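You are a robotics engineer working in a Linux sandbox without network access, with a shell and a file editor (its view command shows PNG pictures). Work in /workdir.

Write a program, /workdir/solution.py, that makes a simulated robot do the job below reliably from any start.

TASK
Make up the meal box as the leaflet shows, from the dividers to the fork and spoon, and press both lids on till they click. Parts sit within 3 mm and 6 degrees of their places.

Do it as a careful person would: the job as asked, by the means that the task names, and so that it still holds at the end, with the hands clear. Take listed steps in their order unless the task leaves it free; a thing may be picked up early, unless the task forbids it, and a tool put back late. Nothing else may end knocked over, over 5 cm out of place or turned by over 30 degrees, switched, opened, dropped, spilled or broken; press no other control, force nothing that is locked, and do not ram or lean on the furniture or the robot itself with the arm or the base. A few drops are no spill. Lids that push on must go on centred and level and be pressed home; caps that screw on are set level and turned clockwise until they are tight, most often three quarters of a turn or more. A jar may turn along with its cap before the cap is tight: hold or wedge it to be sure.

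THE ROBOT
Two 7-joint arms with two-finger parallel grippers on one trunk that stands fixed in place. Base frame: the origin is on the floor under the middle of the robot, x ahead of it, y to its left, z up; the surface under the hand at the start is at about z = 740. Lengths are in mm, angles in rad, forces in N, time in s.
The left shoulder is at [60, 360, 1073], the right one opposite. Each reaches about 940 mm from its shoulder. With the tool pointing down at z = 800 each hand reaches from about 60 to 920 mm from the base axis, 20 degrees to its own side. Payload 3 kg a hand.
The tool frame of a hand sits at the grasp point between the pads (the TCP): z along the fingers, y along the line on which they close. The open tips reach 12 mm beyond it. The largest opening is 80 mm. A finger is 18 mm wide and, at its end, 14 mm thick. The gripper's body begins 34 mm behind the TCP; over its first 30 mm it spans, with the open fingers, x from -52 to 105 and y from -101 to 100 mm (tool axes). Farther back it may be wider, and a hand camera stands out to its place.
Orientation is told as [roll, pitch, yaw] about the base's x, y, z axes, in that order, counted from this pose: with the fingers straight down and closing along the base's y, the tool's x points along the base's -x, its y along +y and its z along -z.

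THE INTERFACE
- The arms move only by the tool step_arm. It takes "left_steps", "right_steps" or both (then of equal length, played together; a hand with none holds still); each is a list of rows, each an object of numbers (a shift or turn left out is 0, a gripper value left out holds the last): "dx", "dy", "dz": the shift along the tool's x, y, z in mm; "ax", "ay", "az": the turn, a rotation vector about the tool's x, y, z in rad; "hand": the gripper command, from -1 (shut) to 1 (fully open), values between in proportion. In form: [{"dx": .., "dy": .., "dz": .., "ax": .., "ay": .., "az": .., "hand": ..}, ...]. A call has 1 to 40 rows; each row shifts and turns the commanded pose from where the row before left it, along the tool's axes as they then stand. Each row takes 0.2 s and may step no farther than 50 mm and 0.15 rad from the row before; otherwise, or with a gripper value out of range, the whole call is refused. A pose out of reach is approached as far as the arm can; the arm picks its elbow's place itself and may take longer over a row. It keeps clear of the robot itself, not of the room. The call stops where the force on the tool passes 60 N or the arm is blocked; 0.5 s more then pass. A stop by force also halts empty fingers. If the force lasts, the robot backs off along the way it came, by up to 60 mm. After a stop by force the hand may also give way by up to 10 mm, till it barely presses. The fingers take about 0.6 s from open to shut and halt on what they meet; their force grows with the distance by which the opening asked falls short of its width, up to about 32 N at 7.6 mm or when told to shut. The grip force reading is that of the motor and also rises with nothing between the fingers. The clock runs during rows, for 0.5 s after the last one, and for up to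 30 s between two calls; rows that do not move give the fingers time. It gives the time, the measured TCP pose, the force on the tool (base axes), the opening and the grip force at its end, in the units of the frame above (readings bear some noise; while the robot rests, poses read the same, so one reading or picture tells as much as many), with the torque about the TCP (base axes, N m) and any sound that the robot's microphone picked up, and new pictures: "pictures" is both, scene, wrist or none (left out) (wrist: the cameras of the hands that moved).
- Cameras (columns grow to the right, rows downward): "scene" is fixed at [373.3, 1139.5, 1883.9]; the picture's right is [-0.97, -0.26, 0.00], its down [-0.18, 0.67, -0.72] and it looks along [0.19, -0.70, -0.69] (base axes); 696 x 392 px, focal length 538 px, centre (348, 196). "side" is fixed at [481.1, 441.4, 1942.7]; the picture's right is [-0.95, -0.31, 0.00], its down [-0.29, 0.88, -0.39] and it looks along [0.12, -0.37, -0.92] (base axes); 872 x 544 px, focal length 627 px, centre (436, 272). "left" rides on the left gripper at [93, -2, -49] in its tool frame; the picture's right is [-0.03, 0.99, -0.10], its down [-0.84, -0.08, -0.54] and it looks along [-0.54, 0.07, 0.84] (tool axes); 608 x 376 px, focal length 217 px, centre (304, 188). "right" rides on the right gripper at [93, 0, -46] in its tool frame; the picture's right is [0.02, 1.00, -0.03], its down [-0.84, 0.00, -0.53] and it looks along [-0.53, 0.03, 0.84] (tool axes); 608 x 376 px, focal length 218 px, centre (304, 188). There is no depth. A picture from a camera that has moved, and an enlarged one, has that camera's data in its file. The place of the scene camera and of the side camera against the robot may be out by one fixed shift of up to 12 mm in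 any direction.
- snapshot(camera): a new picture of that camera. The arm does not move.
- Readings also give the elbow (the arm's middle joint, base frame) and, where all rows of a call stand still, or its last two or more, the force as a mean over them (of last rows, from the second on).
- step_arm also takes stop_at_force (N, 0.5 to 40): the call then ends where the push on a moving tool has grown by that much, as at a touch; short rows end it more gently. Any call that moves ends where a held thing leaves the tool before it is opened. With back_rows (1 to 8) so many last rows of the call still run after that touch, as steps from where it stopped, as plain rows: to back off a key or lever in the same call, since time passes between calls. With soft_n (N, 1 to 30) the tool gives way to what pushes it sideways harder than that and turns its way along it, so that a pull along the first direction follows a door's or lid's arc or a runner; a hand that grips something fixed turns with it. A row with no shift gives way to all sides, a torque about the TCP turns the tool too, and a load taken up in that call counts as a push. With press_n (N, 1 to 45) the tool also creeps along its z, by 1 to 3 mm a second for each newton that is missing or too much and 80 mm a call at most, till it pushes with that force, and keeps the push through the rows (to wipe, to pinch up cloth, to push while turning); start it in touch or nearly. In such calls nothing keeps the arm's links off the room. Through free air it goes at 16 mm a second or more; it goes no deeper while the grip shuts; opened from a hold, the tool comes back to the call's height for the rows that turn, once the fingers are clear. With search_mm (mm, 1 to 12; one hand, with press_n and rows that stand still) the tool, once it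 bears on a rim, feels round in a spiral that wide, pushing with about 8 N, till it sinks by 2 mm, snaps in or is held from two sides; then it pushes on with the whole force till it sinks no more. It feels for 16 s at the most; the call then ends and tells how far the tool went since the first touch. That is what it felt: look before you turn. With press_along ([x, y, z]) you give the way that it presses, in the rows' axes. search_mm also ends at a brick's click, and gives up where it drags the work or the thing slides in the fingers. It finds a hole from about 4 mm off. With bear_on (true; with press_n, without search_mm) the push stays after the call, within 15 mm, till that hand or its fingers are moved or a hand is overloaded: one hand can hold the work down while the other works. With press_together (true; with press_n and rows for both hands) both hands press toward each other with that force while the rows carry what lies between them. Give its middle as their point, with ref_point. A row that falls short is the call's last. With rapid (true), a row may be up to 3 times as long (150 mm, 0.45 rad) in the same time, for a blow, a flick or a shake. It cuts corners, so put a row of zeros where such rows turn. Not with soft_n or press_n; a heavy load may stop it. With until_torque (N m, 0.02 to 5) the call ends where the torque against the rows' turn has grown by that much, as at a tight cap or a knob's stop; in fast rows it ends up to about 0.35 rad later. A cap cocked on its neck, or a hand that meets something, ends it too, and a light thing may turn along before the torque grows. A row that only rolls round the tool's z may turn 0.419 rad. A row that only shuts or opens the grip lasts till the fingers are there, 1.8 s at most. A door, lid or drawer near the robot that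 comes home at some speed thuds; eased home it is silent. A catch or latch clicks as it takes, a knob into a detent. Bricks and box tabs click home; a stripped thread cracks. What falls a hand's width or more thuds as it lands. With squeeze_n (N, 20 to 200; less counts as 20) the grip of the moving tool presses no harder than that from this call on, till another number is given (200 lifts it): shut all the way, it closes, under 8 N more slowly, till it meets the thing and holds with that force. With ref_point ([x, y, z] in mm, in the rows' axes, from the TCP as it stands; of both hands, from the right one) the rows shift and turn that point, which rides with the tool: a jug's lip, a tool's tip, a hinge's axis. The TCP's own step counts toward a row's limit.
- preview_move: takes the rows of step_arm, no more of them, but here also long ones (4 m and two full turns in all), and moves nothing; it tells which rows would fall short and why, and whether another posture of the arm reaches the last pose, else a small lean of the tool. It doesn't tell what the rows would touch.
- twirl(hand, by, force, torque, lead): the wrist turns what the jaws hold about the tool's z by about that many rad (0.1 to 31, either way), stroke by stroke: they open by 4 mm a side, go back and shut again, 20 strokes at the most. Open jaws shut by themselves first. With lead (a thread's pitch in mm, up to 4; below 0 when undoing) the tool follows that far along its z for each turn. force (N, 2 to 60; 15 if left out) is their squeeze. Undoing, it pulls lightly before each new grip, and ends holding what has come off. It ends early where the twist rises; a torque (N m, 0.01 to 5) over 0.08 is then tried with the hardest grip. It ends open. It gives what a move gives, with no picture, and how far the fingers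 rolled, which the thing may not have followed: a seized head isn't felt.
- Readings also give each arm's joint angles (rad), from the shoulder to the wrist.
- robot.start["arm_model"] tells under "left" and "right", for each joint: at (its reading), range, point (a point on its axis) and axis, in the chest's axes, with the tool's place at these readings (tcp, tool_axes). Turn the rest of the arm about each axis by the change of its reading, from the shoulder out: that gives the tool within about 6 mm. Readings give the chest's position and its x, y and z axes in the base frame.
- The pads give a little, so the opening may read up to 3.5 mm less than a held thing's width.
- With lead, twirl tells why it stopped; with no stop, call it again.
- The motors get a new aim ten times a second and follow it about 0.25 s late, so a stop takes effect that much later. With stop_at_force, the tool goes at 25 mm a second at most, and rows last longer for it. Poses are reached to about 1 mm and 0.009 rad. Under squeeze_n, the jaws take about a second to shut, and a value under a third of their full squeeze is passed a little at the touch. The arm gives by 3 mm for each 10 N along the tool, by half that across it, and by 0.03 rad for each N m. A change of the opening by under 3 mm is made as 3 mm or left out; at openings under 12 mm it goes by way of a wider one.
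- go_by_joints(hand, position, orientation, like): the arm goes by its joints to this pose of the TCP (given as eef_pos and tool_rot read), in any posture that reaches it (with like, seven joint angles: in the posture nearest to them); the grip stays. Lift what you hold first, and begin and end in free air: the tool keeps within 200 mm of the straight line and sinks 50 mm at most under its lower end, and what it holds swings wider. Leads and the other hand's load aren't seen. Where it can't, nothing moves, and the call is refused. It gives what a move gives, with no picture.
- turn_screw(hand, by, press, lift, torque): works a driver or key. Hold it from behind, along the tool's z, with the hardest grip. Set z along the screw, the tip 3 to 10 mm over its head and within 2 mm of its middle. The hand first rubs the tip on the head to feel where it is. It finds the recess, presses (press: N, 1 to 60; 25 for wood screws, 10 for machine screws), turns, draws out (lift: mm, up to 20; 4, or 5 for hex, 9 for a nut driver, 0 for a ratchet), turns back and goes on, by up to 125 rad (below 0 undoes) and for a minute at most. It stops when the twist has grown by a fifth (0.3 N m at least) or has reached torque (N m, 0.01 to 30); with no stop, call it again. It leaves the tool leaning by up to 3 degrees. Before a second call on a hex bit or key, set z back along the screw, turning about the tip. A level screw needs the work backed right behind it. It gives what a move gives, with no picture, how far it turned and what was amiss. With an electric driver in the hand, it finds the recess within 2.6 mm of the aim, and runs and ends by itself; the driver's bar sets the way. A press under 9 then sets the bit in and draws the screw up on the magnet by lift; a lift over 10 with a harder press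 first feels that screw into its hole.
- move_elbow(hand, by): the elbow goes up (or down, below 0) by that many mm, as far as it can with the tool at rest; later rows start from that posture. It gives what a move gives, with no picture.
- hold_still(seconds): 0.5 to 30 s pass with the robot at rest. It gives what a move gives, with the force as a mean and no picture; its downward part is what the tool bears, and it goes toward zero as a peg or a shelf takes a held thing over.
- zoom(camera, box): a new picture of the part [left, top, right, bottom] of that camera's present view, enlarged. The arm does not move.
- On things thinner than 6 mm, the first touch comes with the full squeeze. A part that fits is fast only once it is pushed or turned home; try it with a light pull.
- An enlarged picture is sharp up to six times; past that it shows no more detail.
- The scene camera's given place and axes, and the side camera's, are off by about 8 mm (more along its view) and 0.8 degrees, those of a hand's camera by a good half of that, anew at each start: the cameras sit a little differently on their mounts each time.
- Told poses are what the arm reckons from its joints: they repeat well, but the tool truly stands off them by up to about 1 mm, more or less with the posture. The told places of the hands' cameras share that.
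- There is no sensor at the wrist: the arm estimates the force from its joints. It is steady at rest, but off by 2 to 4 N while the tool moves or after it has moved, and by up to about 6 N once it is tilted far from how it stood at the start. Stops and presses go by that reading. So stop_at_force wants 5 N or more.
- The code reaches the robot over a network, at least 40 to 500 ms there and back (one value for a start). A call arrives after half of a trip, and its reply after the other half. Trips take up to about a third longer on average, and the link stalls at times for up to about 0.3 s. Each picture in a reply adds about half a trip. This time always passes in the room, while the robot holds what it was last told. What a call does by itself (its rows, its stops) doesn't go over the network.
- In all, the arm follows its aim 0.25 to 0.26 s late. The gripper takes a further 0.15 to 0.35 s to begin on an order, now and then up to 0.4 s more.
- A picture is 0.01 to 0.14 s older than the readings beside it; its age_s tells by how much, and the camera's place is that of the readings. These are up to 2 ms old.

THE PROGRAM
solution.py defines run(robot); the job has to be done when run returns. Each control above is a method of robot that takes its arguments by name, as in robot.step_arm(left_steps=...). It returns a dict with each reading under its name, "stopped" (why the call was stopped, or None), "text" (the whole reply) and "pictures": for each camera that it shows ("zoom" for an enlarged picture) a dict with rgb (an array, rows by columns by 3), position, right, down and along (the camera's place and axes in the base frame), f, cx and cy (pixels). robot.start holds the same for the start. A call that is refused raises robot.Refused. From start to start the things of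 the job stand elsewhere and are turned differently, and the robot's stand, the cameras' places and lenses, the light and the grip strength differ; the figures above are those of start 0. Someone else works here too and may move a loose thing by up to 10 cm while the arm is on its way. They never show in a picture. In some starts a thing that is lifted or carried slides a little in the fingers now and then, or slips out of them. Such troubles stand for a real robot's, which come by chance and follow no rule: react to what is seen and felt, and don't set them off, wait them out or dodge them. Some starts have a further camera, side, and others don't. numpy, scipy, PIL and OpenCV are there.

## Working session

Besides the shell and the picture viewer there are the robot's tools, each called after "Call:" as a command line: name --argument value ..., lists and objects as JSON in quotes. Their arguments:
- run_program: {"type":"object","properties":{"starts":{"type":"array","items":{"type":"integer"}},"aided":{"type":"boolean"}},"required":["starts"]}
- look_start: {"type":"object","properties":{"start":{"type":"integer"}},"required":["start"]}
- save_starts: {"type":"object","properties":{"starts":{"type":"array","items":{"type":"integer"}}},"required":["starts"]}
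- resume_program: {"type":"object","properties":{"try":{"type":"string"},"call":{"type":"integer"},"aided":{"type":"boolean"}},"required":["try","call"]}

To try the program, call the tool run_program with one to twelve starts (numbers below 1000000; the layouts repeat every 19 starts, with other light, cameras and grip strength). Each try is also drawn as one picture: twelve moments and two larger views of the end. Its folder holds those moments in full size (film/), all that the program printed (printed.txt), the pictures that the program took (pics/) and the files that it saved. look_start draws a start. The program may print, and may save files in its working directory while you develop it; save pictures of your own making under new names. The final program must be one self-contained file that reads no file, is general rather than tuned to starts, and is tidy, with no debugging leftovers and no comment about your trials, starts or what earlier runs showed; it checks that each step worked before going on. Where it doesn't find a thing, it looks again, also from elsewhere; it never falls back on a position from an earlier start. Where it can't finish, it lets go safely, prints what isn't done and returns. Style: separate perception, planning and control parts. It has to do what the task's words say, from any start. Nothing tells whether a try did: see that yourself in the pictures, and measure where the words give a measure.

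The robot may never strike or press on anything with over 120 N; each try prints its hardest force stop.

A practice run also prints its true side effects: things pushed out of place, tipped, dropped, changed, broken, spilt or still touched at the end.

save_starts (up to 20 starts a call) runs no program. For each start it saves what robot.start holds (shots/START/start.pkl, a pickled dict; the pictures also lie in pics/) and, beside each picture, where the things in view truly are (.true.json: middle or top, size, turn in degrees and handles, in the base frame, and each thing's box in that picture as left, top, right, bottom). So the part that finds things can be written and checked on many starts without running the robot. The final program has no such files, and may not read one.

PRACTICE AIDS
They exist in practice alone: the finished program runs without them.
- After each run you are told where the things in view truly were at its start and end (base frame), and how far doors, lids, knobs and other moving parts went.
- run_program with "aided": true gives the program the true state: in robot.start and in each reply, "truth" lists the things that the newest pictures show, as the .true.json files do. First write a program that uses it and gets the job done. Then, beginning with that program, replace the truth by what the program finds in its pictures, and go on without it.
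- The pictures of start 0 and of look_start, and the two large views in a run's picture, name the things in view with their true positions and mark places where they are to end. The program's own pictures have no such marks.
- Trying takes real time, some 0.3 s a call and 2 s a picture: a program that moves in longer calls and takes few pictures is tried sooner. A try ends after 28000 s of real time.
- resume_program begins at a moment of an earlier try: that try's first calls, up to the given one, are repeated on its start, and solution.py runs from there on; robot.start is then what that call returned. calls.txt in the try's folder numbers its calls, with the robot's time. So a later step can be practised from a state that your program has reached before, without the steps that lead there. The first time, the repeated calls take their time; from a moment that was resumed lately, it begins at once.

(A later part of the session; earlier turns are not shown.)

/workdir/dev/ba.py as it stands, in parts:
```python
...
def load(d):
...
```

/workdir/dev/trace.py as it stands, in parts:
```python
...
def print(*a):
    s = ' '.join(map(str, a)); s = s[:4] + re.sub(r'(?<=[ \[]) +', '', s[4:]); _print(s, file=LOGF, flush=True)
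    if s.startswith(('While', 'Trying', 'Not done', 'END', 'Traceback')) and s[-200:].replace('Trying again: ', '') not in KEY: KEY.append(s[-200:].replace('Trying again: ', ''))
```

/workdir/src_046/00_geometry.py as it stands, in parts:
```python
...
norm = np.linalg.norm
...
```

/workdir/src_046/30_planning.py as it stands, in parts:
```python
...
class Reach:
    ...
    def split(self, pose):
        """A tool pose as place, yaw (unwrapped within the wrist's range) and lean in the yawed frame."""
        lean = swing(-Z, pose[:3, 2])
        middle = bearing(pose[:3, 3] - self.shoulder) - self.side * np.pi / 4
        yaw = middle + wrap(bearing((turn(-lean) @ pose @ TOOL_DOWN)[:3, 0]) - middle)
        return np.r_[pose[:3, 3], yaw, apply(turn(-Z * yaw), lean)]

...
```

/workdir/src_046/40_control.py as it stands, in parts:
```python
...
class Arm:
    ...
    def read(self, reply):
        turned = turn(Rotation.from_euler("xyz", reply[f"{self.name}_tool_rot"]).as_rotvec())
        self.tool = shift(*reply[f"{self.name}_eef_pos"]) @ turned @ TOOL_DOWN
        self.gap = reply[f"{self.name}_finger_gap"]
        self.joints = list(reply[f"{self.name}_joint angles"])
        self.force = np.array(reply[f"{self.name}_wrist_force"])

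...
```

Call:
run_program --starts '[300,301,302,303,304,305,306,307,308,309,310,311]' --aided false

```text
start 300: the program ran to its end; ended at 777 s after 442 calls; force stops 0; side effects: none; picture: runs/047_start300/film.png
truly, at the start (base frame, mm): meal box middle [745.0, 16.0, 759.0], turned -153.0 degrees; long divider middle [861.0, 355.0, 766.0], turned 108.0 degrees; short divider middle [844.0, 282.0, 766.0], turned 109.0 degrees; short divider middle [764.0, 273.0, 766.0], turned 114.0 degrees; rice tub middle [613.0, 172.0, 775.0], turned -61.0 degrees; stew tub middle [656.0, 280.0, 775.0], turned -86.0 degrees; sauce pot middle [584.0, 416.0, 761.0], turned 11.0 degrees; takeaway fork middle [663.0, -304.0, 769.0], turned -102.0 degrees; takeaway spoon middle [589.0, -285.0, 765.0], turned 70.0 degrees; sauce pot lid middle [716.0, 434.0, 759.0], turned -25.0 degrees; meal box lid middle [843.0, -321.0, 783.0], turned -75.0 degrees; divider board middle [730.0, 313.0, 752.0], turned -72.0 degrees; meal lid board middle [728.0, -313.0, 753.0], turned -98.0 degrees
truly, at the end (base frame, mm): meal box middle [677.0, 6.0, 759.0], turned -164.0 degrees; long divider middle [672.0, 22.0, 760.0], turned -164.0 degrees; short divider middle [659.0, -38.0, 760.0], turned 106.0 degrees; short divider middle [717.0, -21.0, 760.0], turned 107.0 degrees; rice tub middle [749.0, -12.0, 770.0], turned 16.0 degrees; stew tub middle [626.0, -48.0, 770.0], turned -164.0 degrees; sauce pot middle [688.0, -30.0, 765.0], turned 13.0 degrees; takeaway fork middle [667.0, 40.0, 754.0], turned -163.0 degrees; takeaway spoon middle [658.0, 71.0, 754.0], turned -163.0 degrees; sauce pot lid middle [688.0, -30.0, 783.0], turned -20.0 degrees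; meal box lid middle [677.0, 6.0, 797.0], turned 17.0 degrees; meal lid board middle [728.0, -313.0, 753.0], turned -98.0 degrees; divider board middle [731.0, 313.0, 752.0], turned -72.0 degrees

start 301: the program ran to its end; ended at 903 s after 479 calls; force stops 0; side effects: none; picture: runs/047_start301/film.png
truly, at the start (base frame, mm): meal box middle [800.0, 33.0, 750.0], turned 12.0 degrees; long divider middle [790.0, 357.0, 757.0], turned 17.0 degrees; short divider middle [807.0, 278.0, 757.0], turned 99.0 degrees; short divider middle [736.0, 259.0, 757.0], turned 103.0 degrees; rice tub middle [620.0, 193.0, 767.0], turned 15.0 degrees; stew tub middle [601.0, 303.0, 767.0], turned 91.0 degrees; sauce pot middle [601.0, 370.0, 762.0], turned 76.0 degrees; takeaway fork middle [678.0, -229.0, 760.0], turned -103.0 degrees; takeaway spoon middle [577.0, -202.0, 745.0], turned -107.0 degrees; sauce pot lid middle [520.0, 444.0, 741.0], turned -30.0 degrees; meal box lid middle [840.0, -320.0, 774.0], turned -52.0 degrees; meal lid board middle [750.0, -245.0, 744.0], turned -103.0 degrees; divider board middle [710.0, 311.0, 743.0], turned -81.0 degrees
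truly, at the end (base frame, mm): meal box middle [733.0, 23.0, 750.0], turned 2.0 degrees; long divider middle [734.0, 6.0, 752.0], turned 2.0 degrees; short divider middle [764.0, 62.0, 752.0], turned 92.0 degrees; short divider middle [701.0, 60.0, 752.0], turned 92.0 degrees; rice tub middle [665.0, 60.0, 762.0], turned 2.0 degrees; stew tub middle [800.0, 63.0, 762.0], turned 2.0 degrees; sauce pot middle [731.0, 62.0, 757.0], turned 79.0 degrees; takeaway fork middle [735.0, -14.0, 745.0], turned 2.0 degrees; takeaway spoon middle [735.0, -49.0, 745.0], turned 2.0 degrees; sauce pot lid middle [731.0, 62.0, 775.0], turned -12.0 degrees; meal box lid middle [733.0, 23.0, 790.0], turned 2.0 degrees; divider board middle [710.0, 311.0, 743.0], turned -81.0 degrees; meal lid board middle [750.0, -245.0, 744.0], turned -103.0 degrees
Trying again: the rice tub slipped out of the fingers.

start 302: the program ran to its end; ended at 941 s after 474 calls; force stops 0; side effects: none; picture: runs/047_start302/film.png
truly, at the start (base frame, mm): meal box middle [754.0, -52.0, 757.0], turned -83.0 degrees; long divider middle [839.0, 458.0, 761.0], turned 98.0 degrees; short divider middle [819.0, 265.0, 763.0], turned 76.0 degrees; short divider middle [776.0, 294.0, 763.0], turned 70.0 degrees; rice tub middle [697.0, 308.0, 772.0], turned 97.0 degrees; stew tub middle [595.0, 200.0, 768.0], turned -13.0 degrees; sauce pot middle [754.0, 420.0, 767.0], turned -51.0 degrees; takeaway fork middle [650.0, -307.0, 763.0], turned -81.0 degrees; takeaway spoon middle [850.0, -192.0, 750.0], turned 150.0 degrees; sauce pot lid middle [612.0, 421.0, 754.0], turned 127.0 degrees; meal box lid middle [797.0, -404.0, 779.0], turned -86.0 degrees; divider board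 middle [764.0, 324.0, 751.0], turned -96.0 degrees; meal lid board middle [734.0, -318.0, 752.0], turned -95.0 degrees
truly, at the end (base frame, mm): meal box middle [696.0, -11.0, 757.0], turned -83.0 degrees; long divider middle [680.0, -13.0, 758.0], turned 97.0 degrees; short divider middle [725.0, 21.0, 758.0], turned 7.0 degrees; short divider middle [733.0, -35.0, 758.0], turned -173.0 degrees; rice tub middle [721.0, 52.0, 767.0], turned 98.0 degrees; stew tub middle [737.0, -66.0, 767.0], turned -83.0 degrees; sauce pot middle [728.0, -6.0, 763.0], turned -106.0 degrees; takeaway fork middle [663.0, -15.0, 752.0], turned -83.0 degrees; takeaway spoon middle [633.0, -18.0, 752.0], turned -83.0 degrees; sauce pot lid middle [728.0, -6.0, 779.0], turned 107.0 degrees; meal box lid middle [696.0, -11.0, 792.0], turned 97.0 degrees; meal lid board middle [734.0, -318.0, 752.0], turned -95.0 degrees; divider board middle [764.0, 324.0, 751.0], turned -96.0 degrees
Trying again: the spoon had to be slid clear first.

start 303: the program ran to its end; ended at 911 s after 440 calls; force stops 0; side effects: none; picture: runs/047_start303/film.png
truly, at the start (base frame, mm): meal box middle [762.0, 123.0, 763.0], turned 5.0 degrees; long divider middle [763.0, 451.0, 769.0], turned -58.0 degrees; short divider middle [730.0, 366.0, 769.0], turned 96.0 degrees; short divider middle [692.0, 340.0, 769.0], turned 101.0 degrees; rice tub middle [530.0, 384.0, 778.0], turned 161.0 degrees; stew tub middle [591.0, 290.0, 778.0], turned -159.0 degrees; sauce pot middle [663.0, 557.0, 765.0], turned -57.0 degrees; takeaway fork middle [668.0, -236.0, 773.0], turned -62.0 degrees; takeaway spoon middle [600.0, -263.0, 769.0], turned 102.0 degrees; sauce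 pot lid middle [569.0, 559.0, 755.0], turned 127.0 degrees; meal box lid middle [849.0, -114.0, 784.0], turned 150.0 degrees; meal lid board middle [737.0, -205.0, 758.0], turned -64.0 degrees; divider board middle [666.0, 380.0, 757.0], turned -82.0 degrees
truly, at the end (base frame, mm): meal box middle [694.0, 104.0, 763.0], turned 5.0 degrees; long divider middle [695.0, 88.0, 764.0], turned 5.0 degrees; short divider middle [719.0, 140.0, 764.0], turned 95.0 degrees; short divider middle [664.0, 135.0, 764.0], turned 94.0 degrees; rice tub middle [632.0, 132.0, 773.0], turned 4.0 degrees; stew tub middle [750.0, 142.0, 773.0], turned -176.0 degrees; sauce pot middle [690.0, 137.0, 769.0], turned -52.0 degrees; takeaway fork middle [696.0, 71.0, 758.0], turned 5.0 degrees; takeaway spoon middle [699.0, 41.0, 758.0], turned 5.0 degrees; sauce pot lid middle [690.0, 137.0, 785.0], turned 131.0 degrees; meal box lid middle [694.0, 104.0, 798.0], turned -175.0 degrees; divider board middle [666.0, 380.0, 757.0], turned -82.0 degrees; meal lid board middle [737.0, -205.0, 758.0], turned -64.0 degrees

start 304: the program ran to its end; ended at 769 s after 449 calls; force stops 0; side effects: none; picture: runs/047_start304/film.png
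truly, at the start (base frame, mm): meal box middle [696.0, -69.0, 755.0], turned -15.0 degrees; long divider middle [903.0, 164.0, 761.0], turned -98.0 degrees; short divider middle [837.0, 213.0, 761.0], turned 77.0 degrees; short divider middle [786.0, 215.0, 761.0], turned 98.0 degrees; rice tub middle [700.0, 271.0, 771.0], turned -153.0 degrees; stew tub middle [655.0, 162.0, 771.0], turned 42.0 degrees; sauce pot middle [774.0, 347.0, 766.0], turned 79.0 degrees; takeaway fork middle [652.0, -330.0, 764.0], turned -87.0 degrees; takeaway spoon middle [534.0, -355.0, 745.0], turned -102.0 degrees; sauce pot lid middle [660.0, 409.0, 752.0], turned -114.0 degrees; meal box lid middle [782.0, -345.0, 778.0], turned 98.0 degrees; divider board middle [781.0, 260.0, 748.0], turned -99.0 degrees; meal lid board middle [709.0, -332.0, 749.0], turned -96.0 degrees
truly, at the end (base frame, mm): meal box middle [686.0, -21.0, 755.0], turned -5.0 degrees; long divider middle [684.0, -37.0, 756.0], turned -5.0 degrees; short divider middle [718.0, 12.0, 756.0], turned -95.0 degrees; short divider middle [659.0, 17.0, 756.0], turned 85.0 degrees; rice tub middle [626.0, 19.0, 766.0], turned 175.0 degrees; stew tub middle [752.0, 9.0, 766.0], turned -4.0 degrees; sauce pot middle [689.0, 14.0, 761.0], turned 74.0 degrees; takeaway fork middle [683.0, -55.0, 749.0], turned -4.0 degrees; takeaway spoon middle [681.0, -89.0, 749.0], turned -6.0 degrees; sauce pot lid middle [689.0, 14.0, 778.0], turned -177.0 degrees; meal box lid middle [686.0, -21.0, 792.0], turned 175.0 degrees; meal lid board middle [709.0, -332.0, 749.0], turned -96.0 degrees; divider board middle [781.0, 260.0, 748.0], turned -99.0 degrees

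start 305: the program ran to its end; ended at 923 s after 443 calls; force stops 0; side effects: none; picture: runs/047_start305/film.png
truly, at the start (base frame, mm): meal box middle [801.0, 61.0, 759.0], turned -118.0 degrees; long divider middle [868.0, 415.0, 766.0], turned 94.0 degrees; short divider middle [811.0, 358.0, 766.0], turned 94.0 degrees; short divider middle [746.0, 361.0, 766.0], turned 91.0 degrees; rice tub middle [682.0, 361.0, 775.0], turned 19.0 degrees; stew tub middle [637.0, 240.0, 771.0], turned -59.0 degrees; sauce pot middle [782.0, 462.0, 770.0], turned -149.0 degrees; takeaway fork middle [705.0, -254.0, 768.0], turned -78.0 degrees; takeaway spoon middle [639.0, -255.0, 768.0], turned 92.0 degrees; sauce pot lid middle [646.0, 479.0, 759.0], turned 133.0 degrees; meal box lid middle [873.0, -288.0, 782.0], turned -11.0 degrees; meal lid board middle [770.0, -249.0, 753.0], turned -80.0 degrees
truly, at the end (base frame, mm): meal box middle [712.0, 71.0, 759.0], turned -137.0 degrees; long divider middle [701.0, 83.0, 761.0], turned -137.0 degrees; short divider middle [715.0, 26.0, 761.0], turned 133.0 degrees; short divider middle [757.0, 65.0, 761.0], turned 132.0 degrees; rice tub middle [782.0, 87.0, 770.0], turned 43.0 degrees; stew tub middle [691.0, 3.0, 770.0], turned -138.0 degrees; sauce pot middle [735.0, 46.0, 765.0], turned -124.0 degrees; takeaway fork middle [688.0, 97.0, 754.0], turned -137.0 degrees; takeaway spoon middle [666.0, 120.0, 754.0], turned -137.0 degrees; sauce pot lid middle [735.0, 46.0, 782.0], turned 146.0 degrees; meal box lid middle [712.0, 71.0, 796.0], turned 43.0 degrees; divider board middle [724.0, 397.0, 753.0], turned -86.0 degrees; meal lid board middle [770.0, -249.0, 753.0], turned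 -80.0 degrees

start 306: the program ran to its end; ended at 855 s after 491 calls; force stops 0; side effects: none; picture: runs/047_start306/film.png
truly, at the start (base frame, mm): meal box middle [812.0, 187.0, 763.0], turned 63.0 degrees; long divider middle [709.0, 565.0, 770.0], turned -57.0 degrees; short divider middle [755.0, 416.0, 770.0], turned 100.0 degrees; short divider middle [704.0, 407.0, 770.0], turned 100.0 degrees; rice tub middle [564.0, 361.0, 780.0], turned -63.0 degrees; stew tub middle [525.0, 473.0, 780.0], turned -145.0 degrees; sauce pot middle [651.0, 461.0, 774.0], turned -159.0 degrees; takeaway fork middle [702.0, -159.0, 768.0], turned 116.0 degrees; takeaway spoon middle [620.0, -261.0, 757.0], turned 134.0 degrees; sauce pot lid middle [595.0, 621.0, 754.0], turned -11.0 degrees; meal box lid middle [900.0, -120.0, 787.0], turned 3.0 degrees; meal lid board middle [762.0, -151.0, 756.0], turned -77.0 degrees; divider board middle [660.0, 447.0, 756.0], turned -80.0 degrees
truly, at the end (base frame, mm): meal box middle [665.0, 112.0, 763.0], turned 33.0 degrees; long divider middle [675.0, 98.0, 765.0], turned 33.0 degrees; short divider middle [619.0, 126.0, 765.0], turned 123.0 degrees; short divider middle [670.0, 160.0, 765.0], turned 123.0 degrees; rice tub middle [590.0, 107.0, 774.0], turned -147.0 degrees; stew tub middle [699.0, 179.0, 774.0], turned -147.0 degrees; sauce pot middle [645.0, 142.0, 769.0], turned -142.0 degrees; takeaway fork middle [686.0, 81.0, 758.0], turned 33.0 degrees; takeaway spoon middle [705.0, 54.0, 758.0], turned 33.0 degrees; sauce pot lid middle [645.0, 142.0, 787.0], turned -8.0 degrees; meal box lid middle [665.0, 112.0, 801.0], turned 33.0 degrees; divider board middle [660.0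, 447.0, 756.0], turned -80.0 degrees
Trying again: the stew tub slipped out of the fingers.

start 307: the program ran to its end; ended at 956 s after 462 calls; force stops 0; side effects: none; picture: runs/047_start307/film.png
truly, at the start (base frame, mm): meal box middle [782.0, 246.0, 757.0], turned 80.0 degrees; long divider middle [609.0, 473.0, 764.0], turned -97.0 degrees; short divider middle [691.0, 486.0, 764.0], turned 88.0 degrees; short divider middle [659.0, 481.0, 764.0], turned 97.0 degrees; rice tub middle [706.0, 618.0, 773.0], turned -28.0 degrees; stew tub middle [507.0, 405.0, 773.0], turned -156.0 degrees; sauce pot middle [603.0, 609.0, 768.0], turned -165.0 degrees; takeaway fork middle [723.0, -111.0, 767.0], turned -104.0 degrees; takeaway spoon middle [656.0, -12.0, 759.0], turned -92.0 degrees; sauce pot lid middle [481.0, 605.0, 758.0], turned -83.0 degrees; meal box lid middle [861.0, -148.0, 781.0], turned -15.0 degrees; meal lid board middle [790.0, -103.0, 752.0], turned -94.0 degrees; divider board middle [618.0, 521.0, 751.0], turned -83.0 degrees
truly, at the end (base frame, mm): meal box middle [642.0, 192.0, 757.0], turned -81.0 degrees; long divider middle [626.0, 189.0, 759.0], turned 99.0 degrees; short divider middle [673.0, 226.0, 759.0], turned 9.0 degrees; short divider middle [683.0, 168.0, 759.0], turned -171.0 degrees; rice tub middle [667.0, 260.0, 768.0], turned -81.0 degrees; stew tub middle [687.0, 135.0, 768.0], turned -81.0 degrees; sauce pot middle [678.0, 196.0, 763.0], turned 126.0 degrees; takeaway fork middle [608.0, 187.0, 752.0], turned -81.0 degrees; takeaway spoon middle [575.0, 182.0, 752.0], turned -80.0 degrees; sauce pot lid middle [678.0, 196.0, 781.0], turned -133.0 degrees; meal box lid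 middle [642.0, 192.0, 794.0], turned 99.0 degrees; divider board middle [618.0, 521.0, 751.0], turned -83.0 degrees
Trying again: the stew tub slipped out of the fingers.

start 308: the program ran to its end; ended at 841 s after 452 calls; force stops 0; side effects: none; picture: runs/047_start308/film.png
truly, at the start (base frame, mm): meal box middle [790.0, 76.0, 755.0], turned -121.0 degrees; long divider middle [863.0, 360.0, 752.0], turned 98.0 degrees; short divider middle [763.0, 389.0, 761.0], turned 113.0 degrees; short divider middle [725.0, 370.0, 761.0], turned 119.0 degrees; rice tub middle [561.0, 265.0, 769.0], turned -85.0 degrees; stew tub middle [565.0, 367.0, 769.0], turned 87.0 degrees; sauce pot middle [679.0, 483.0, 765.0], turned -92.0 degrees; takeaway fork middle [693.0, -247.0, 765.0], turned 95.0 degrees; takeaway spoon middle [637.0, -364.0, 757.0], turned 101.0 degrees; sauce pot lid middle [576.0, 445.0, 755.0], turned -43.0 degrees; meal box lid middle [871.0, -329.0, 774.0], turned -157.0 degrees; divider board middle [668.0, 388.0, 749.0], turned -71.0 degrees; meal lid board middle [763.0, -250.0, 750.0], turned -86.0 degrees
truly, at the end (base frame, mm): meal box middle [724.0, 65.0, 755.0], turned -121.0 degrees; long divider middle [711.0, 73.0, 756.0], turned -121.0 degrees; short divider middle [739.0, 25.0, 756.0], turned 149.0 degrees; short divider middle [767.0, 71.0, 756.0], turned 149.0 degrees; rice tub middle [782.0, 98.0, 765.0], turned -122.0 degrees; stew tub middle [724.0, -2.0, 765.0], turned 59.0 degrees; sauce pot middle [751.0, 49.0, 760.0], turned -47.0 degrees; takeaway fork middle [695.0, 81.0, 750.0], turned -120.0 degrees; takeaway spoon middle [670.0, 97.0, 750.0], turned -120.0 degrees; sauce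 pot lid middle [751.0, 49.0, 776.0], turned -13.0 degrees; meal box lid middle [724.0, 65.0, 789.0], turned -121.0 degrees; divider board middle [668.0, 388.0, 749.0], turned -71.0 degrees; meal lid board middle [763.0, -250.0, 750.0], turned -86.0 degrees

start 309: the program ran to its end; ended at 815 s after 469 calls; force stops 0; side effects: none; picture: runs/047_start309/film.png
truly, at the start (base frame, mm): meal box middle [807.0, -132.0, 752.0], turned 144.0 degrees; long divider middle [915.0, 180.0, 758.0], turned 52.0 degrees; short divider middle [814.0, 94.0, 758.0], turned 83.0 degrees; short divider middle [752.0, 116.0, 758.0], turned 94.0 degrees; rice tub middle [618.0, 182.0, 768.0], turned 139.0 degrees; stew tub middle [630.0, 64.0, 768.0], turned -171.0 degrees; sauce pot middle [616.0, 277.0, 763.0], turned -87.0 degrees; takeaway fork middle [646.0, -435.0, 759.0], turned 84.0 degrees; takeaway spoon middle [564.0, -322.0, 744.0], turned 55.0 degrees; sauce pot lid middle [777.0, 323.0, 743.0], turned -179.0 degrees; meal box lid middle [793.0, -394.0, 774.0], turned -13.0 degrees; meal lid board middle [715.0, -442.0, 745.0], turned -96.0 degrees; divider board middle [749.0, 155.0, 745.0], turned -98.0 degrees
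truly, at the end (base frame, mm): meal box middle [675.0, -119.0, 752.0], turned 94.0 degrees; long divider middle [692.0, -118.0, 753.0], turned -86.0 degrees; short divider middle [642.0, -151.0, 753.0], turned 4.0 degrees; short divider middle [637.0, -91.0, 753.0], turned -176.0 degrees; rice tub middle [643.0, -186.0, 763.0], turned 94.0 degrees; stew tub middle [634.0, -58.0, 763.0], turned -86.0 degrees; sauce pot middle [638.0, -120.0, 758.0], turned -159.0 degrees; takeaway fork middle [711.0, -116.0, 746.0], turned 94.0 degrees; takeaway spoon middle [744.0, -114.0, 746.0], turned 94.0 degrees; sauce pot lid middle [638.0, -120.0, 775.0], turned 126.0 degrees; meal box lid middle [675.0, -119.0, 789.0], turned 94.0 degrees; meal lid board middle [719.0, -444.0, 745.0], turned -96.0 degrees
Trying again: the box is not where it was.

start 310: the program ran to its end; ended at 801 s after 465 calls; force stops 0; side effects: none; picture: runs/047_start310/film.png
truly, at the start (base frame, mm): meal box middle [831.0, 148.0, 752.0], turned 114.0 degrees; long divider middle [815.0, 536.0, 759.0], turned 49.0 degrees; short divider middle [771.0, 384.0, 759.0], turned 84.0 degrees; short divider middle [695.0, 391.0, 759.0], turned 88.0 degrees; rice tub middle [560.0, 340.0, 769.0], turned 12.0 degrees; stew tub middle [602.0, 443.0, 769.0], turned 98.0 degrees; sauce pot middle [621.0, 593.0, 759.0], turned -61.0 degrees; takeaway fork middle [689.0, -171.0, 760.0], turned -85.0 degrees; takeaway spoon middle [603.0, -171.0, 756.0], turned 89.0 degrees; sauce pot lid middle [579.0, 541.0, 752.0], turned 54.0 degrees; meal box lid middle [868.0, -225.0, 774.0], turned -119.0 degrees; meal lid board middle [755.0, -157.0, 745.0], turned -82.0 degrees
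truly, at the end (base frame, mm): meal box middle [701.0, 88.0, 752.0], turned 4.0 degrees; long divider middle [702.0, 71.0, 754.0], turned 4.0 degrees; short divider middle [730.0, 128.0, 754.0], turned -86.0 degrees; short divider middle [667.0, 123.0, 754.0], turned -86.0 degrees; rice tub middle [632.0, 121.0, 764.0], turned 4.0 degrees; stew tub middle [764.0, 131.0, 764.0], turned 4.0 degrees; sauce pot middle [699.0, 126.0, 758.0], turned 60.0 degrees; takeaway fork middle [704.0, 52.0, 747.0], turned 4.0 degrees; takeaway spoon middle [707.0, 17.0, 747.0], turned 4.0 degrees; sauce pot lid middle [699.0, 126.0, 777.0], turned 57.0 degrees; meal box lid middle [701.0, 88.0, 791.0], turned -176.0 degrees; divider board middle [686.0, 441.0, 745.0], turned -96.0 degrees
Trying again: the stew tub slipped out of the fingers.

start 311: the program ran to its end; ended at 820 s after 475 calls; force stops 0; side effects: none; picture: runs/047_start311/film.png
truly, at the start (base frame, mm): meal box middle [782.0, -23.0, 755.0], turned 98.0 degrees; long divider middle [864.0, 280.0, 760.0], turned 6.0 degrees; short divider middle [793.0, 209.0, 761.0], turned 107.0 degrees; short divider middle [733.0, 183.0, 761.0], turned 104.0 degrees; rice tub middle [649.0, 117.0, 770.0], turned -78.0 degrees; stew tub middle [615.0, 199.0, 770.0], turned -70.0 degrees; sauce pot middle [778.0, 361.0, 766.0], turned 10.0 degrees; takeaway fork middle [653.0, -300.0, 765.0], turned 88.0 degrees; takeaway spoon middle [617.0, -408.0, 756.0], turned -83.0 degrees; sauce pot lid middle [554.0, 265.0, 755.0], turned -28.0 degrees; meal box lid middle [842.0, -297.0, 777.0], turned 91.0 degrees; meal lid board middle [728.0, -299.0, 750.0], turned -83.0 degrees; divider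 board middle [705.0, 226.0, 749.0], turned -73.0 degrees
truly, at the end (base frame, mm): meal box middle [685.0, -44.0, 755.0], turned 97.0 degrees; long divider middle [701.0, -42.0, 757.0], turned -83.0 degrees; short divider middle [648.0, -21.0, 757.0], turned -173.0 degrees; short divider middle [656.0, -75.0, 757.0], turned -173.0 degrees; rice tub middle [658.0, -107.0, 766.0], turned -83.0 degrees; stew tub middle [643.0, 11.0, 766.0], turned -83.0 degrees; sauce pot middle [651.0, -48.0, 761.0], turned -56.0 degrees; takeaway fork middle [717.0, -40.0, 750.0], turned 98.0 degrees; takeaway spoon middle [748.0, -36.0, 750.0], turned 97.0 degrees; sauce pot lid middle [651.0, -48.0, 777.0], turned -108.0 degrees; meal box lid middle [685.0, -44.0, 790.0], turned -83.0 degrees; meal lid board middle [728.0, -299.0, 750.0], turned -83.0 degrees; divider board middle [705.0, 226.0, 749.0], turned -73.0 degrees
Trying again: the pot lid slipped out of the fingers.
```

```bash
cd /workdir; ls runs/047_start300 runs/047_start300/film; tail -5 runs/047_start300/calls.txt | cut -c1-300; for d in runs/047_*; do echo $d $(grep -c -i "snap\b\|click" $d/calls.txt); done; ls dev
```

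```text
runs/047_start300:
calls.txt
film
film.png
pics
printed.txt
solution.py

runs/047_start300/film:
00_0s.png
01_32s.png
02_77s.png
03_115s.png
04_151s.png
05_189s.png
06_251s.png
07_318s.png
08_393s.png
09_492s.png
10_644s.png
11_777s.png
438 769.1 s zoom
439 771.5 s step_arm
440 771.6 s zoom
441 771.8 s zoom
442 776.6 s step_arm
runs/047_start300 0
runs/047_start301 0
runs/047_start302 0
runs/047_start303 0
runs/047_start304 0
runs/047_start305 0
runs/047_start306 0
runs/047_start307 0
runs/047_start308 0
runs/047_start309 0
runs/047_start310 0
runs/047_start311 0
alignreg.py
ba.py
ba1.pkl
ba1.py
ba1.txt
ba2.py
base.py
bias.py
boxq.py
build.py
bycall.py
c0.txt
c1.txt
cappress.py
capreg.py
capz.py
col.py
collect.py
cols.pkl
cols.py
cols2.py
ctl0.py
diag.py
e1.py
ed.py
edges_fork.pkl
edges_spoon.pkl
id0.pkl
id1.pkl
idreg.py
idreg0.pkl
idreg1.pkl
idreg_show.py
kicks.py
leaf.py
leaf2.py
lib.py
loadreg.py
lowers.py
missq.py
mont.py
odd.py
orth.py
p1.py
p2.py
p3.py
p4.py
p5.py
p6.py
p7.py
p8.py
q1.py
rails.py
raw.py
redo.py
reg.py
reg0.txt
reg1.txt
rel.py
rests.py
resume.py
retries.py
rolls.py
shape.py
shapefit.py
show.py
showlog.py
showw.py
slides.py
spoons.py
state.py
summ.py
t100.py
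t101.py
t102.py
t103.py
t104.py
t97.py
t98.py
t99.py
t_cal.py
t_id.py
t_p.py
t_plan.py
t_q.py
t_slot.py
t_spot.py
t_truth.py
t_x.py
t_y.py
t_z.py
tops.py
trace.py
watchplan.py
watchstat.py
weak.py
```

View /workdir/runs/047_start306/film.png

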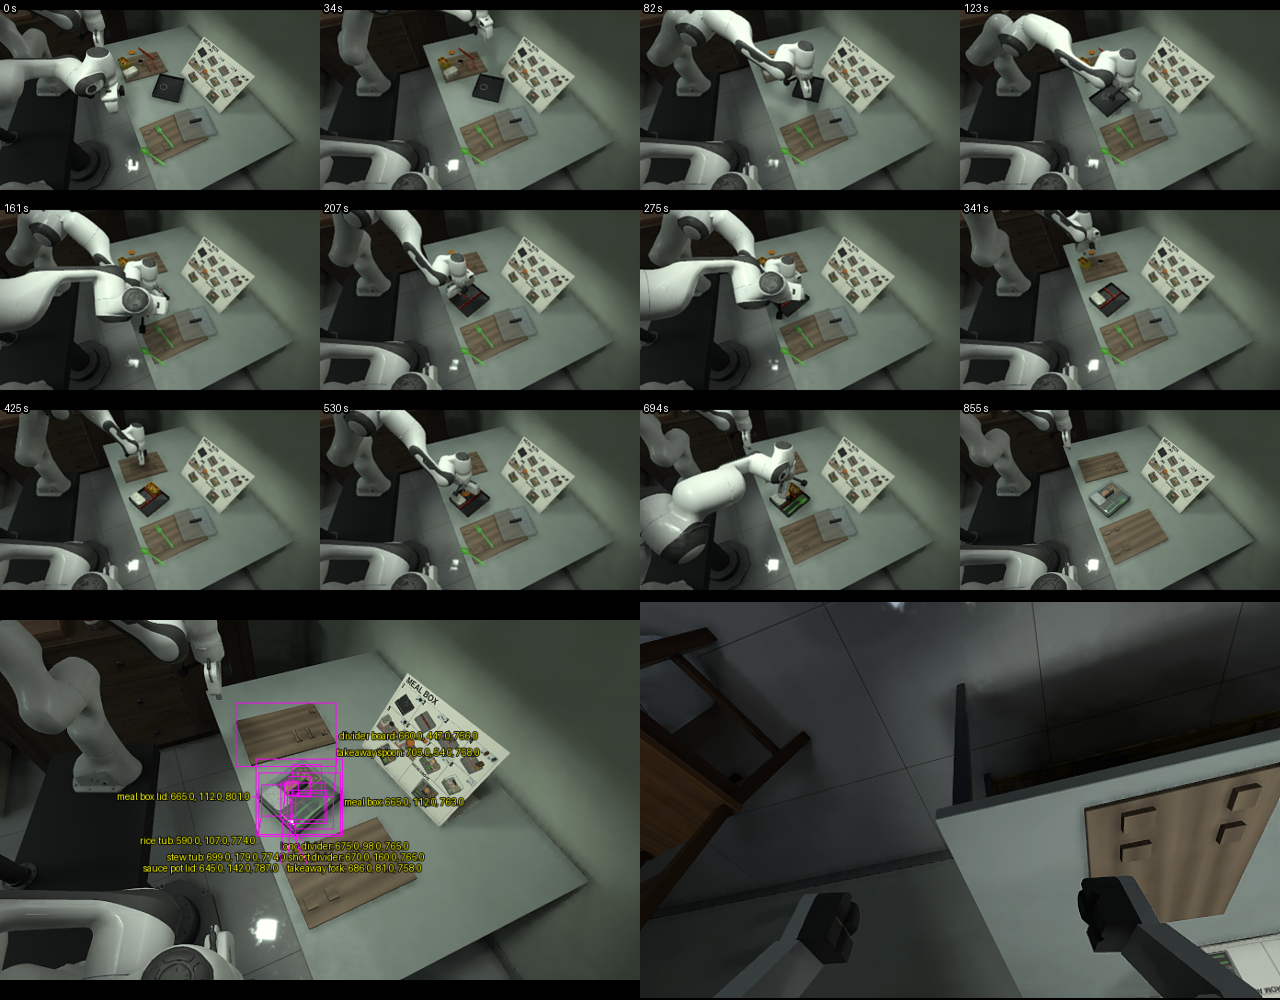

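```bash
cd /workdir/dev && cat > judge.py <<'E'
import sys,numpy as np
# rows: start | box long short short rice stew pot fork spoon cap lid, each x y z yaw
names='long short short rice stew pot fork spoon cap lid'.split()
seats=np.array([(0,-17),(-29.5,35.75),(29.5,35.75),(-63,36),(63,36),(0,36),(0,-35),(0,-68),(0,36),(0,0)])
for line in open(sys.argv[1]):
    v=[float(x) for x in line.replace(',',' ').replace(';',' ').split()]
    n,P=int(v[0]),np.reshape(v[1:],(11,4)); box,P=P[0],P[1:]
    a=np.radians(box[3]); L=(P[:,:2]-box[:2])@np.array([[np.cos(a),-np.sin(a)],[np.sin(a),np.cos(a)]])
    if L[1,0]>L[2,0]: L[[1,2]]=L[[2,1]]
    k=[0,1,2,3,4,5]; s=(L[k]*seats[k]).sum()/(seats[k]**2).sum()
    off=np.linalg.norm(L-s*seats,axis=1)
    yaw=P[:,3]-box[3]-np.array([0,90,90,0,0,0,0,0,0,0]); per=np.array([180,180,180,180,180,1,360,360,1,180])
    yaw=np.abs((yaw+per/2)%per-per/2)
    print(n,'scale %.2f'%s,'worst %.1f mm (%s)'%(off.max(),names[off.argmax()]),'worst turn %.0f'%yaw.max(),
          'cap z %.1f lid z %.1f'%((P[8,2]-box[2])/s,(P[9,2]-box[2])/s),'others z',np.round((P[:8,2]-box[2])/s).astype(int))
E
cat > j047.txt <<'E'
300 677 6 759 -164; 672 22 760 -164; 659 -38 760 106; 717 -21 760 107; 749 -12 770 16; 626 -48 770 -164; 688 -30 765 13; 667 40 754 -163; 658 71 754 -163; 688 -30 783 -20; 677 6 797 17
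301 733 23 750 2; 734 6 752 2; 764 62 752 92; 701 60 752 92; 665 60 762 2; 800 63 762 2; 731 62 757 79; 735 -14 745 2; 735 -49 745 2; 731 62 775 -12; 733 23 790 2
302 696 -11 757 -83; 680 -13 758 97; 725 21 758 7; 733 -35 758 -173; 721 52 767 98; 737 -66 767 -83; 728 -6 763 -106; 663 -15 752 -83; 633 -18 752 -83; 728 -6 779 107; 696 -11 792 97
303 694 104 763 5; 695 88 764 5; 719 140 764 95; 664 135 764 94; 632 132 773 4; 750 142 773 -176; 690 137 769 -52; 696 71 758 5; 699 41 758 5; 690 137 785 131; 694 104 798 -175
304 686 -21 755 -5; 684 -37 756 -5; 718 12 756 -95; 659 17 756 85; 626 19 766 175; 752 9 766 -4; 689 14 761 74; 683 -55 749 -4; 681 -89 749 -6; 689 14 778 -177; 686 -21 792 175
305 712 71 759 -137; 701 83 761 -137; 715 26 761 133; 757 65 761 132; 782 87 770 43; 691 3 770 -138; 735 46 765 -124; 688 97 754 -137; 666 120 754 -137; 735 46 782 146; 712 71 796 43
306 665 112 763 33; 675 98 765 33; 619 126 765 123; 670 160 765 123; 590 107 774 -147; 699 179 774 -147; 645 142 769 -142; 686 81 758 33; 705 54 758 33; 645 142 787 -8; 665 112 801 33
307 642 192 757 -81; 626 189 759 99; 673 226 759 9; 683 168 759 -171; 667 260 768 -81; 687 135 768 -81; 678 196 763 126; 608 187 752 -81; 575 182 752 -80; 678 196 781 -133; 642 192 794 99
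308 724 65 755 -121; 711 73 756 -121; 739 25 756 149; 767 71 756 149; 782 98 765 -122; 724 -2 765 59; 751 49 760 -47; 695 81 750 -120; 670 97 750 -120; 751 49 776 -13; 724 65 789 -121
309 675 -119 752 94; 692 -118 753 -86; 642 -151 753 4; 637 -91 753 -176; 643 -186 763 94; 634 -58 763 -86; 638 -120 758 -159; 711 -116 746 94; 744 -114 746 94; 638 -120 775 126; 675 -119 789 94
310 701 88 752 4; 702 71 754 4; 730 128 754 -86; 667 123 754 -86; 632 121 764 4; 764 131 764 4; 699 126 758 60; 704 52 747 4; 707 17 747 4; 699 126 777 57; 701 88 791 -176
311 685 -44 755 97; 701 -42 757 -83; 648 -21 757 -173; 656 -75 757 -173; 658 -107 766 -83; 643 11 766 -83; 651 -48 761 -56; 717 -40 750 98; 748 -36 750 97; 651 -48 777 -108; 685 -44 790 -83
E
python3 judge.py j047.txt
```

```text
300 scale 1.03 worst 2.1 mm (spoon) worst turn 1 cap z 23.4 lid z 37.0 others z [ 1  1  1 11 11  6 -5 -5]
301 scale 1.07 worst 1.3 mm (stew) worst turn 0 cap z 23.4 lid z 37.4 others z [ 2  2  2 11 11  7 -5 -5]
302 scale 0.94 worst 1.7 mm (pot) worst turn 1 cap z 23.5 lid z 37.3 others z [ 1  1  1 11 11  6 -5 -5]
303 scale 0.94 worst 1.2 mm (pot) worst turn 1 cap z 23.5 lid z 37.4 others z [ 1  1  1 11 11  6 -5 -5]
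304 scale 0.99 worst 1.3 mm (rice) worst turn 1 cap z 23.1 lid z 37.2 others z [ 1  1  1 11 11  6 -6 -6]
305 scale 0.98 worst 1.3 mm (pot) worst turn 1 cap z 23.5 lid z 37.8 others z [ 2  2  2 11 11  6 -5 -5]
306 scale 1.03 worst 2.0 mm (spoon) worst turn 0 cap z 23.2 lid z 36.8 others z [ 2  2  2 11 11  6 -5 -5]
307 scale 1.00 worst 1.7 mm (pot) worst turn 1 cap z 24.0 lid z 36.9 others z [ 2  2  2 11 11  6 -5 -5]
308 scale 0.92 worst 1.7 mm (pot) worst turn 1 cap z 22.8 lid z 37.0 others z [ 1  1  1 11 11  5 -5 -5]
309 scale 1.02 worst 1.6 mm (pot) worst turn 0 cap z 22.7 lid z 36.4 others z [ 1  1  1 11 11  6 -6 -6]
310 scale 1.05 worst 1.1 mm (spoon) worst turn 0 cap z 23.7 lid z 37.0 others z [ 2  2  2 11 11  6 -5 -5]
311 scale 0.94 worst 1.3 mm (short) worst turn 1 cap z 23.3 lid z 37.1 others z [ 2  2  2 12 12  6 -5 -5]
```

```bash
cd /workdir/dev && cat > q2.py <<'E'
import glob,pickle,numpy as np,collections
ref=collections.defaultdict(list)
for d in sorted(glob.glob('/workdir/runs/0[34]*_start*')):
    try: T=pickle.load(open(d+'/trace.pkl','rb')); txt=open(d+'/trace.txt').read()
    except Exception: continue
    if int(d.split('/')[-1][:3])<37: continue
    th={}
    for n in sorted(T['views']):
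        for t in T['views'][n][5] or []: th[t['name']]=t['centre'][2]
    ref[int(d.split('start')[1].split('_')[0])%19].append((d.split('/')[-1],txt.count('snap ')+txt.count('snap\n'),th.get('meal box'),th.get('sauce pot lid'),th.get('meal box lid')))
for k in sorted(ref)[:4]: print(k,ref[k][:3])
E
python3 q2.py; head -c 1200 capz.py
```

```text
0 [('038_start133', 0, None, None, None), ('039_start152', 0, None, None, None), ('046_start19000', 0, None, None, None)]
1 [('038_start134', 0, None, None, None), ('039_start153', 0, None, None, None), ('046_start38001', 0, None, None, None)]
2 [('038_start135', 0, None, None, None), ('039_start154', 0, None, None, None), ('046_start950002', 0, None, None, None)]
3 [('038_start136', 0, None, None, None), ('046_start3803', 0, None, None, None)]
import glob,pickle,re,os,sys
for d in sorted(glob.glob('/workdir/runs/'+sys.argv[1])):
    if not os.path.exists(d+'/trace.pkl'): continue
    T=pickle.load(open(d+'/trace.pkl','rb')); txt=open(d+'/trace.txt').read()
    sn=[int(x) for x in re.findall(r'#(\d+) .*heard\': \'snap',txt)]
    if not sn: continue
    s=T['final'][0][2]; out=[]; out2=[]
    for n,v in sorted(T['views'].items()):
        t={x['name']:x for x in v[5] or []}
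        if n>sn[0]-15 and 'sauce pot lid' in t and 'meal box' in t:
            b=t['meal box']; s=b['size'][0]/196; z=round((t['sauce pot lid']['centre'][2]-b['centre'][2])/s,1)
            if z<30 and (not out or abs(out[-1][1]-z)>.25): out.append((n,z))
            if 'meal box lid' in t and n>sn[-1]-15:
                z=round((t['meal box lid']['centre'][2]-b['centre'][2])/s,1)
                if z<45 and (not out2 or abs(out2[-1][1]-z)>.25): out2.append((n,z))
    if out: print(d.split('/')[-1],sn,*[f'{n}:{z}' for n,z in out],'|',*[f'{n}:{z}' for n,z in out2])
```

```bash
cd /workdir/dev && cat > q2.py <<'E'
import glob,pickle,re,sys,numpy as np,collections
ref=collections.defaultdict(list)
for d in sorted(glob.glob('/workdir/runs/0[234]*_start*')):
    try: T=pickle.load(open(d+'/trace.pkl','rb')); txt=open(d+'/trace.txt').read()
    except Exception: continue
    if len(re.findall(r"heard': 'snap",txt))<2: continue
    th={}
    for n in sorted(T['views']):
        for t in T['views'][n][5] or []: th[t['name']]=t['centre'][2]
    if 'meal box lid' in th: ref[int(re.findall(r'start(\d+)',d)[0])%19].append((th['meal box'],th['sauce pot lid'],th['meal box lid']))
for line in open(sys.argv[1]):
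    v=[float(x) for x in line.replace(';',' ').split()]; n,P=int(v[0]),np.reshape(v[1:],(11,4))
    print(n,n%19,'now',P[[0,9,10],2],'clicked before',np.median(ref[n%19],0) if ref[n%19] else None,len(ref[n%19]))
E
python3 q2.py j047.txt
```

```text
300 15 now [759. 783. 797.] clicked before [759. 783. 797.] 3
301 16 now [750. 775. 790.] clicked before [750. 775. 790.] 3
302 17 now [757. 779. 792.] clicked before [757. 779. 792.] 2
303 18 now [763. 785. 798.] clicked before [763. 785. 798.] 2
304 0 now [755. 778. 792.] clicked before [755. 778. 792.] 6
305 1 now [759. 782. 796.] clicked before [759. 782. 796.] 4
306 2 now [763. 787. 801.] clicked before [763. 787. 801.] 5
307 3 now [757. 781. 794.] clicked before [757. 781. 794.] 4
308 4 now [755. 776. 789.] clicked before [755. 776. 789.] 5
309 5 now [752. 775. 789.] clicked before [752. 775. 789.] 4
310 6 now [752. 777. 791.] clicked before [752. 777. 791.] 2
311 7 now [755. 777. 790.] clicked before [755. 777. 790.] 4
```

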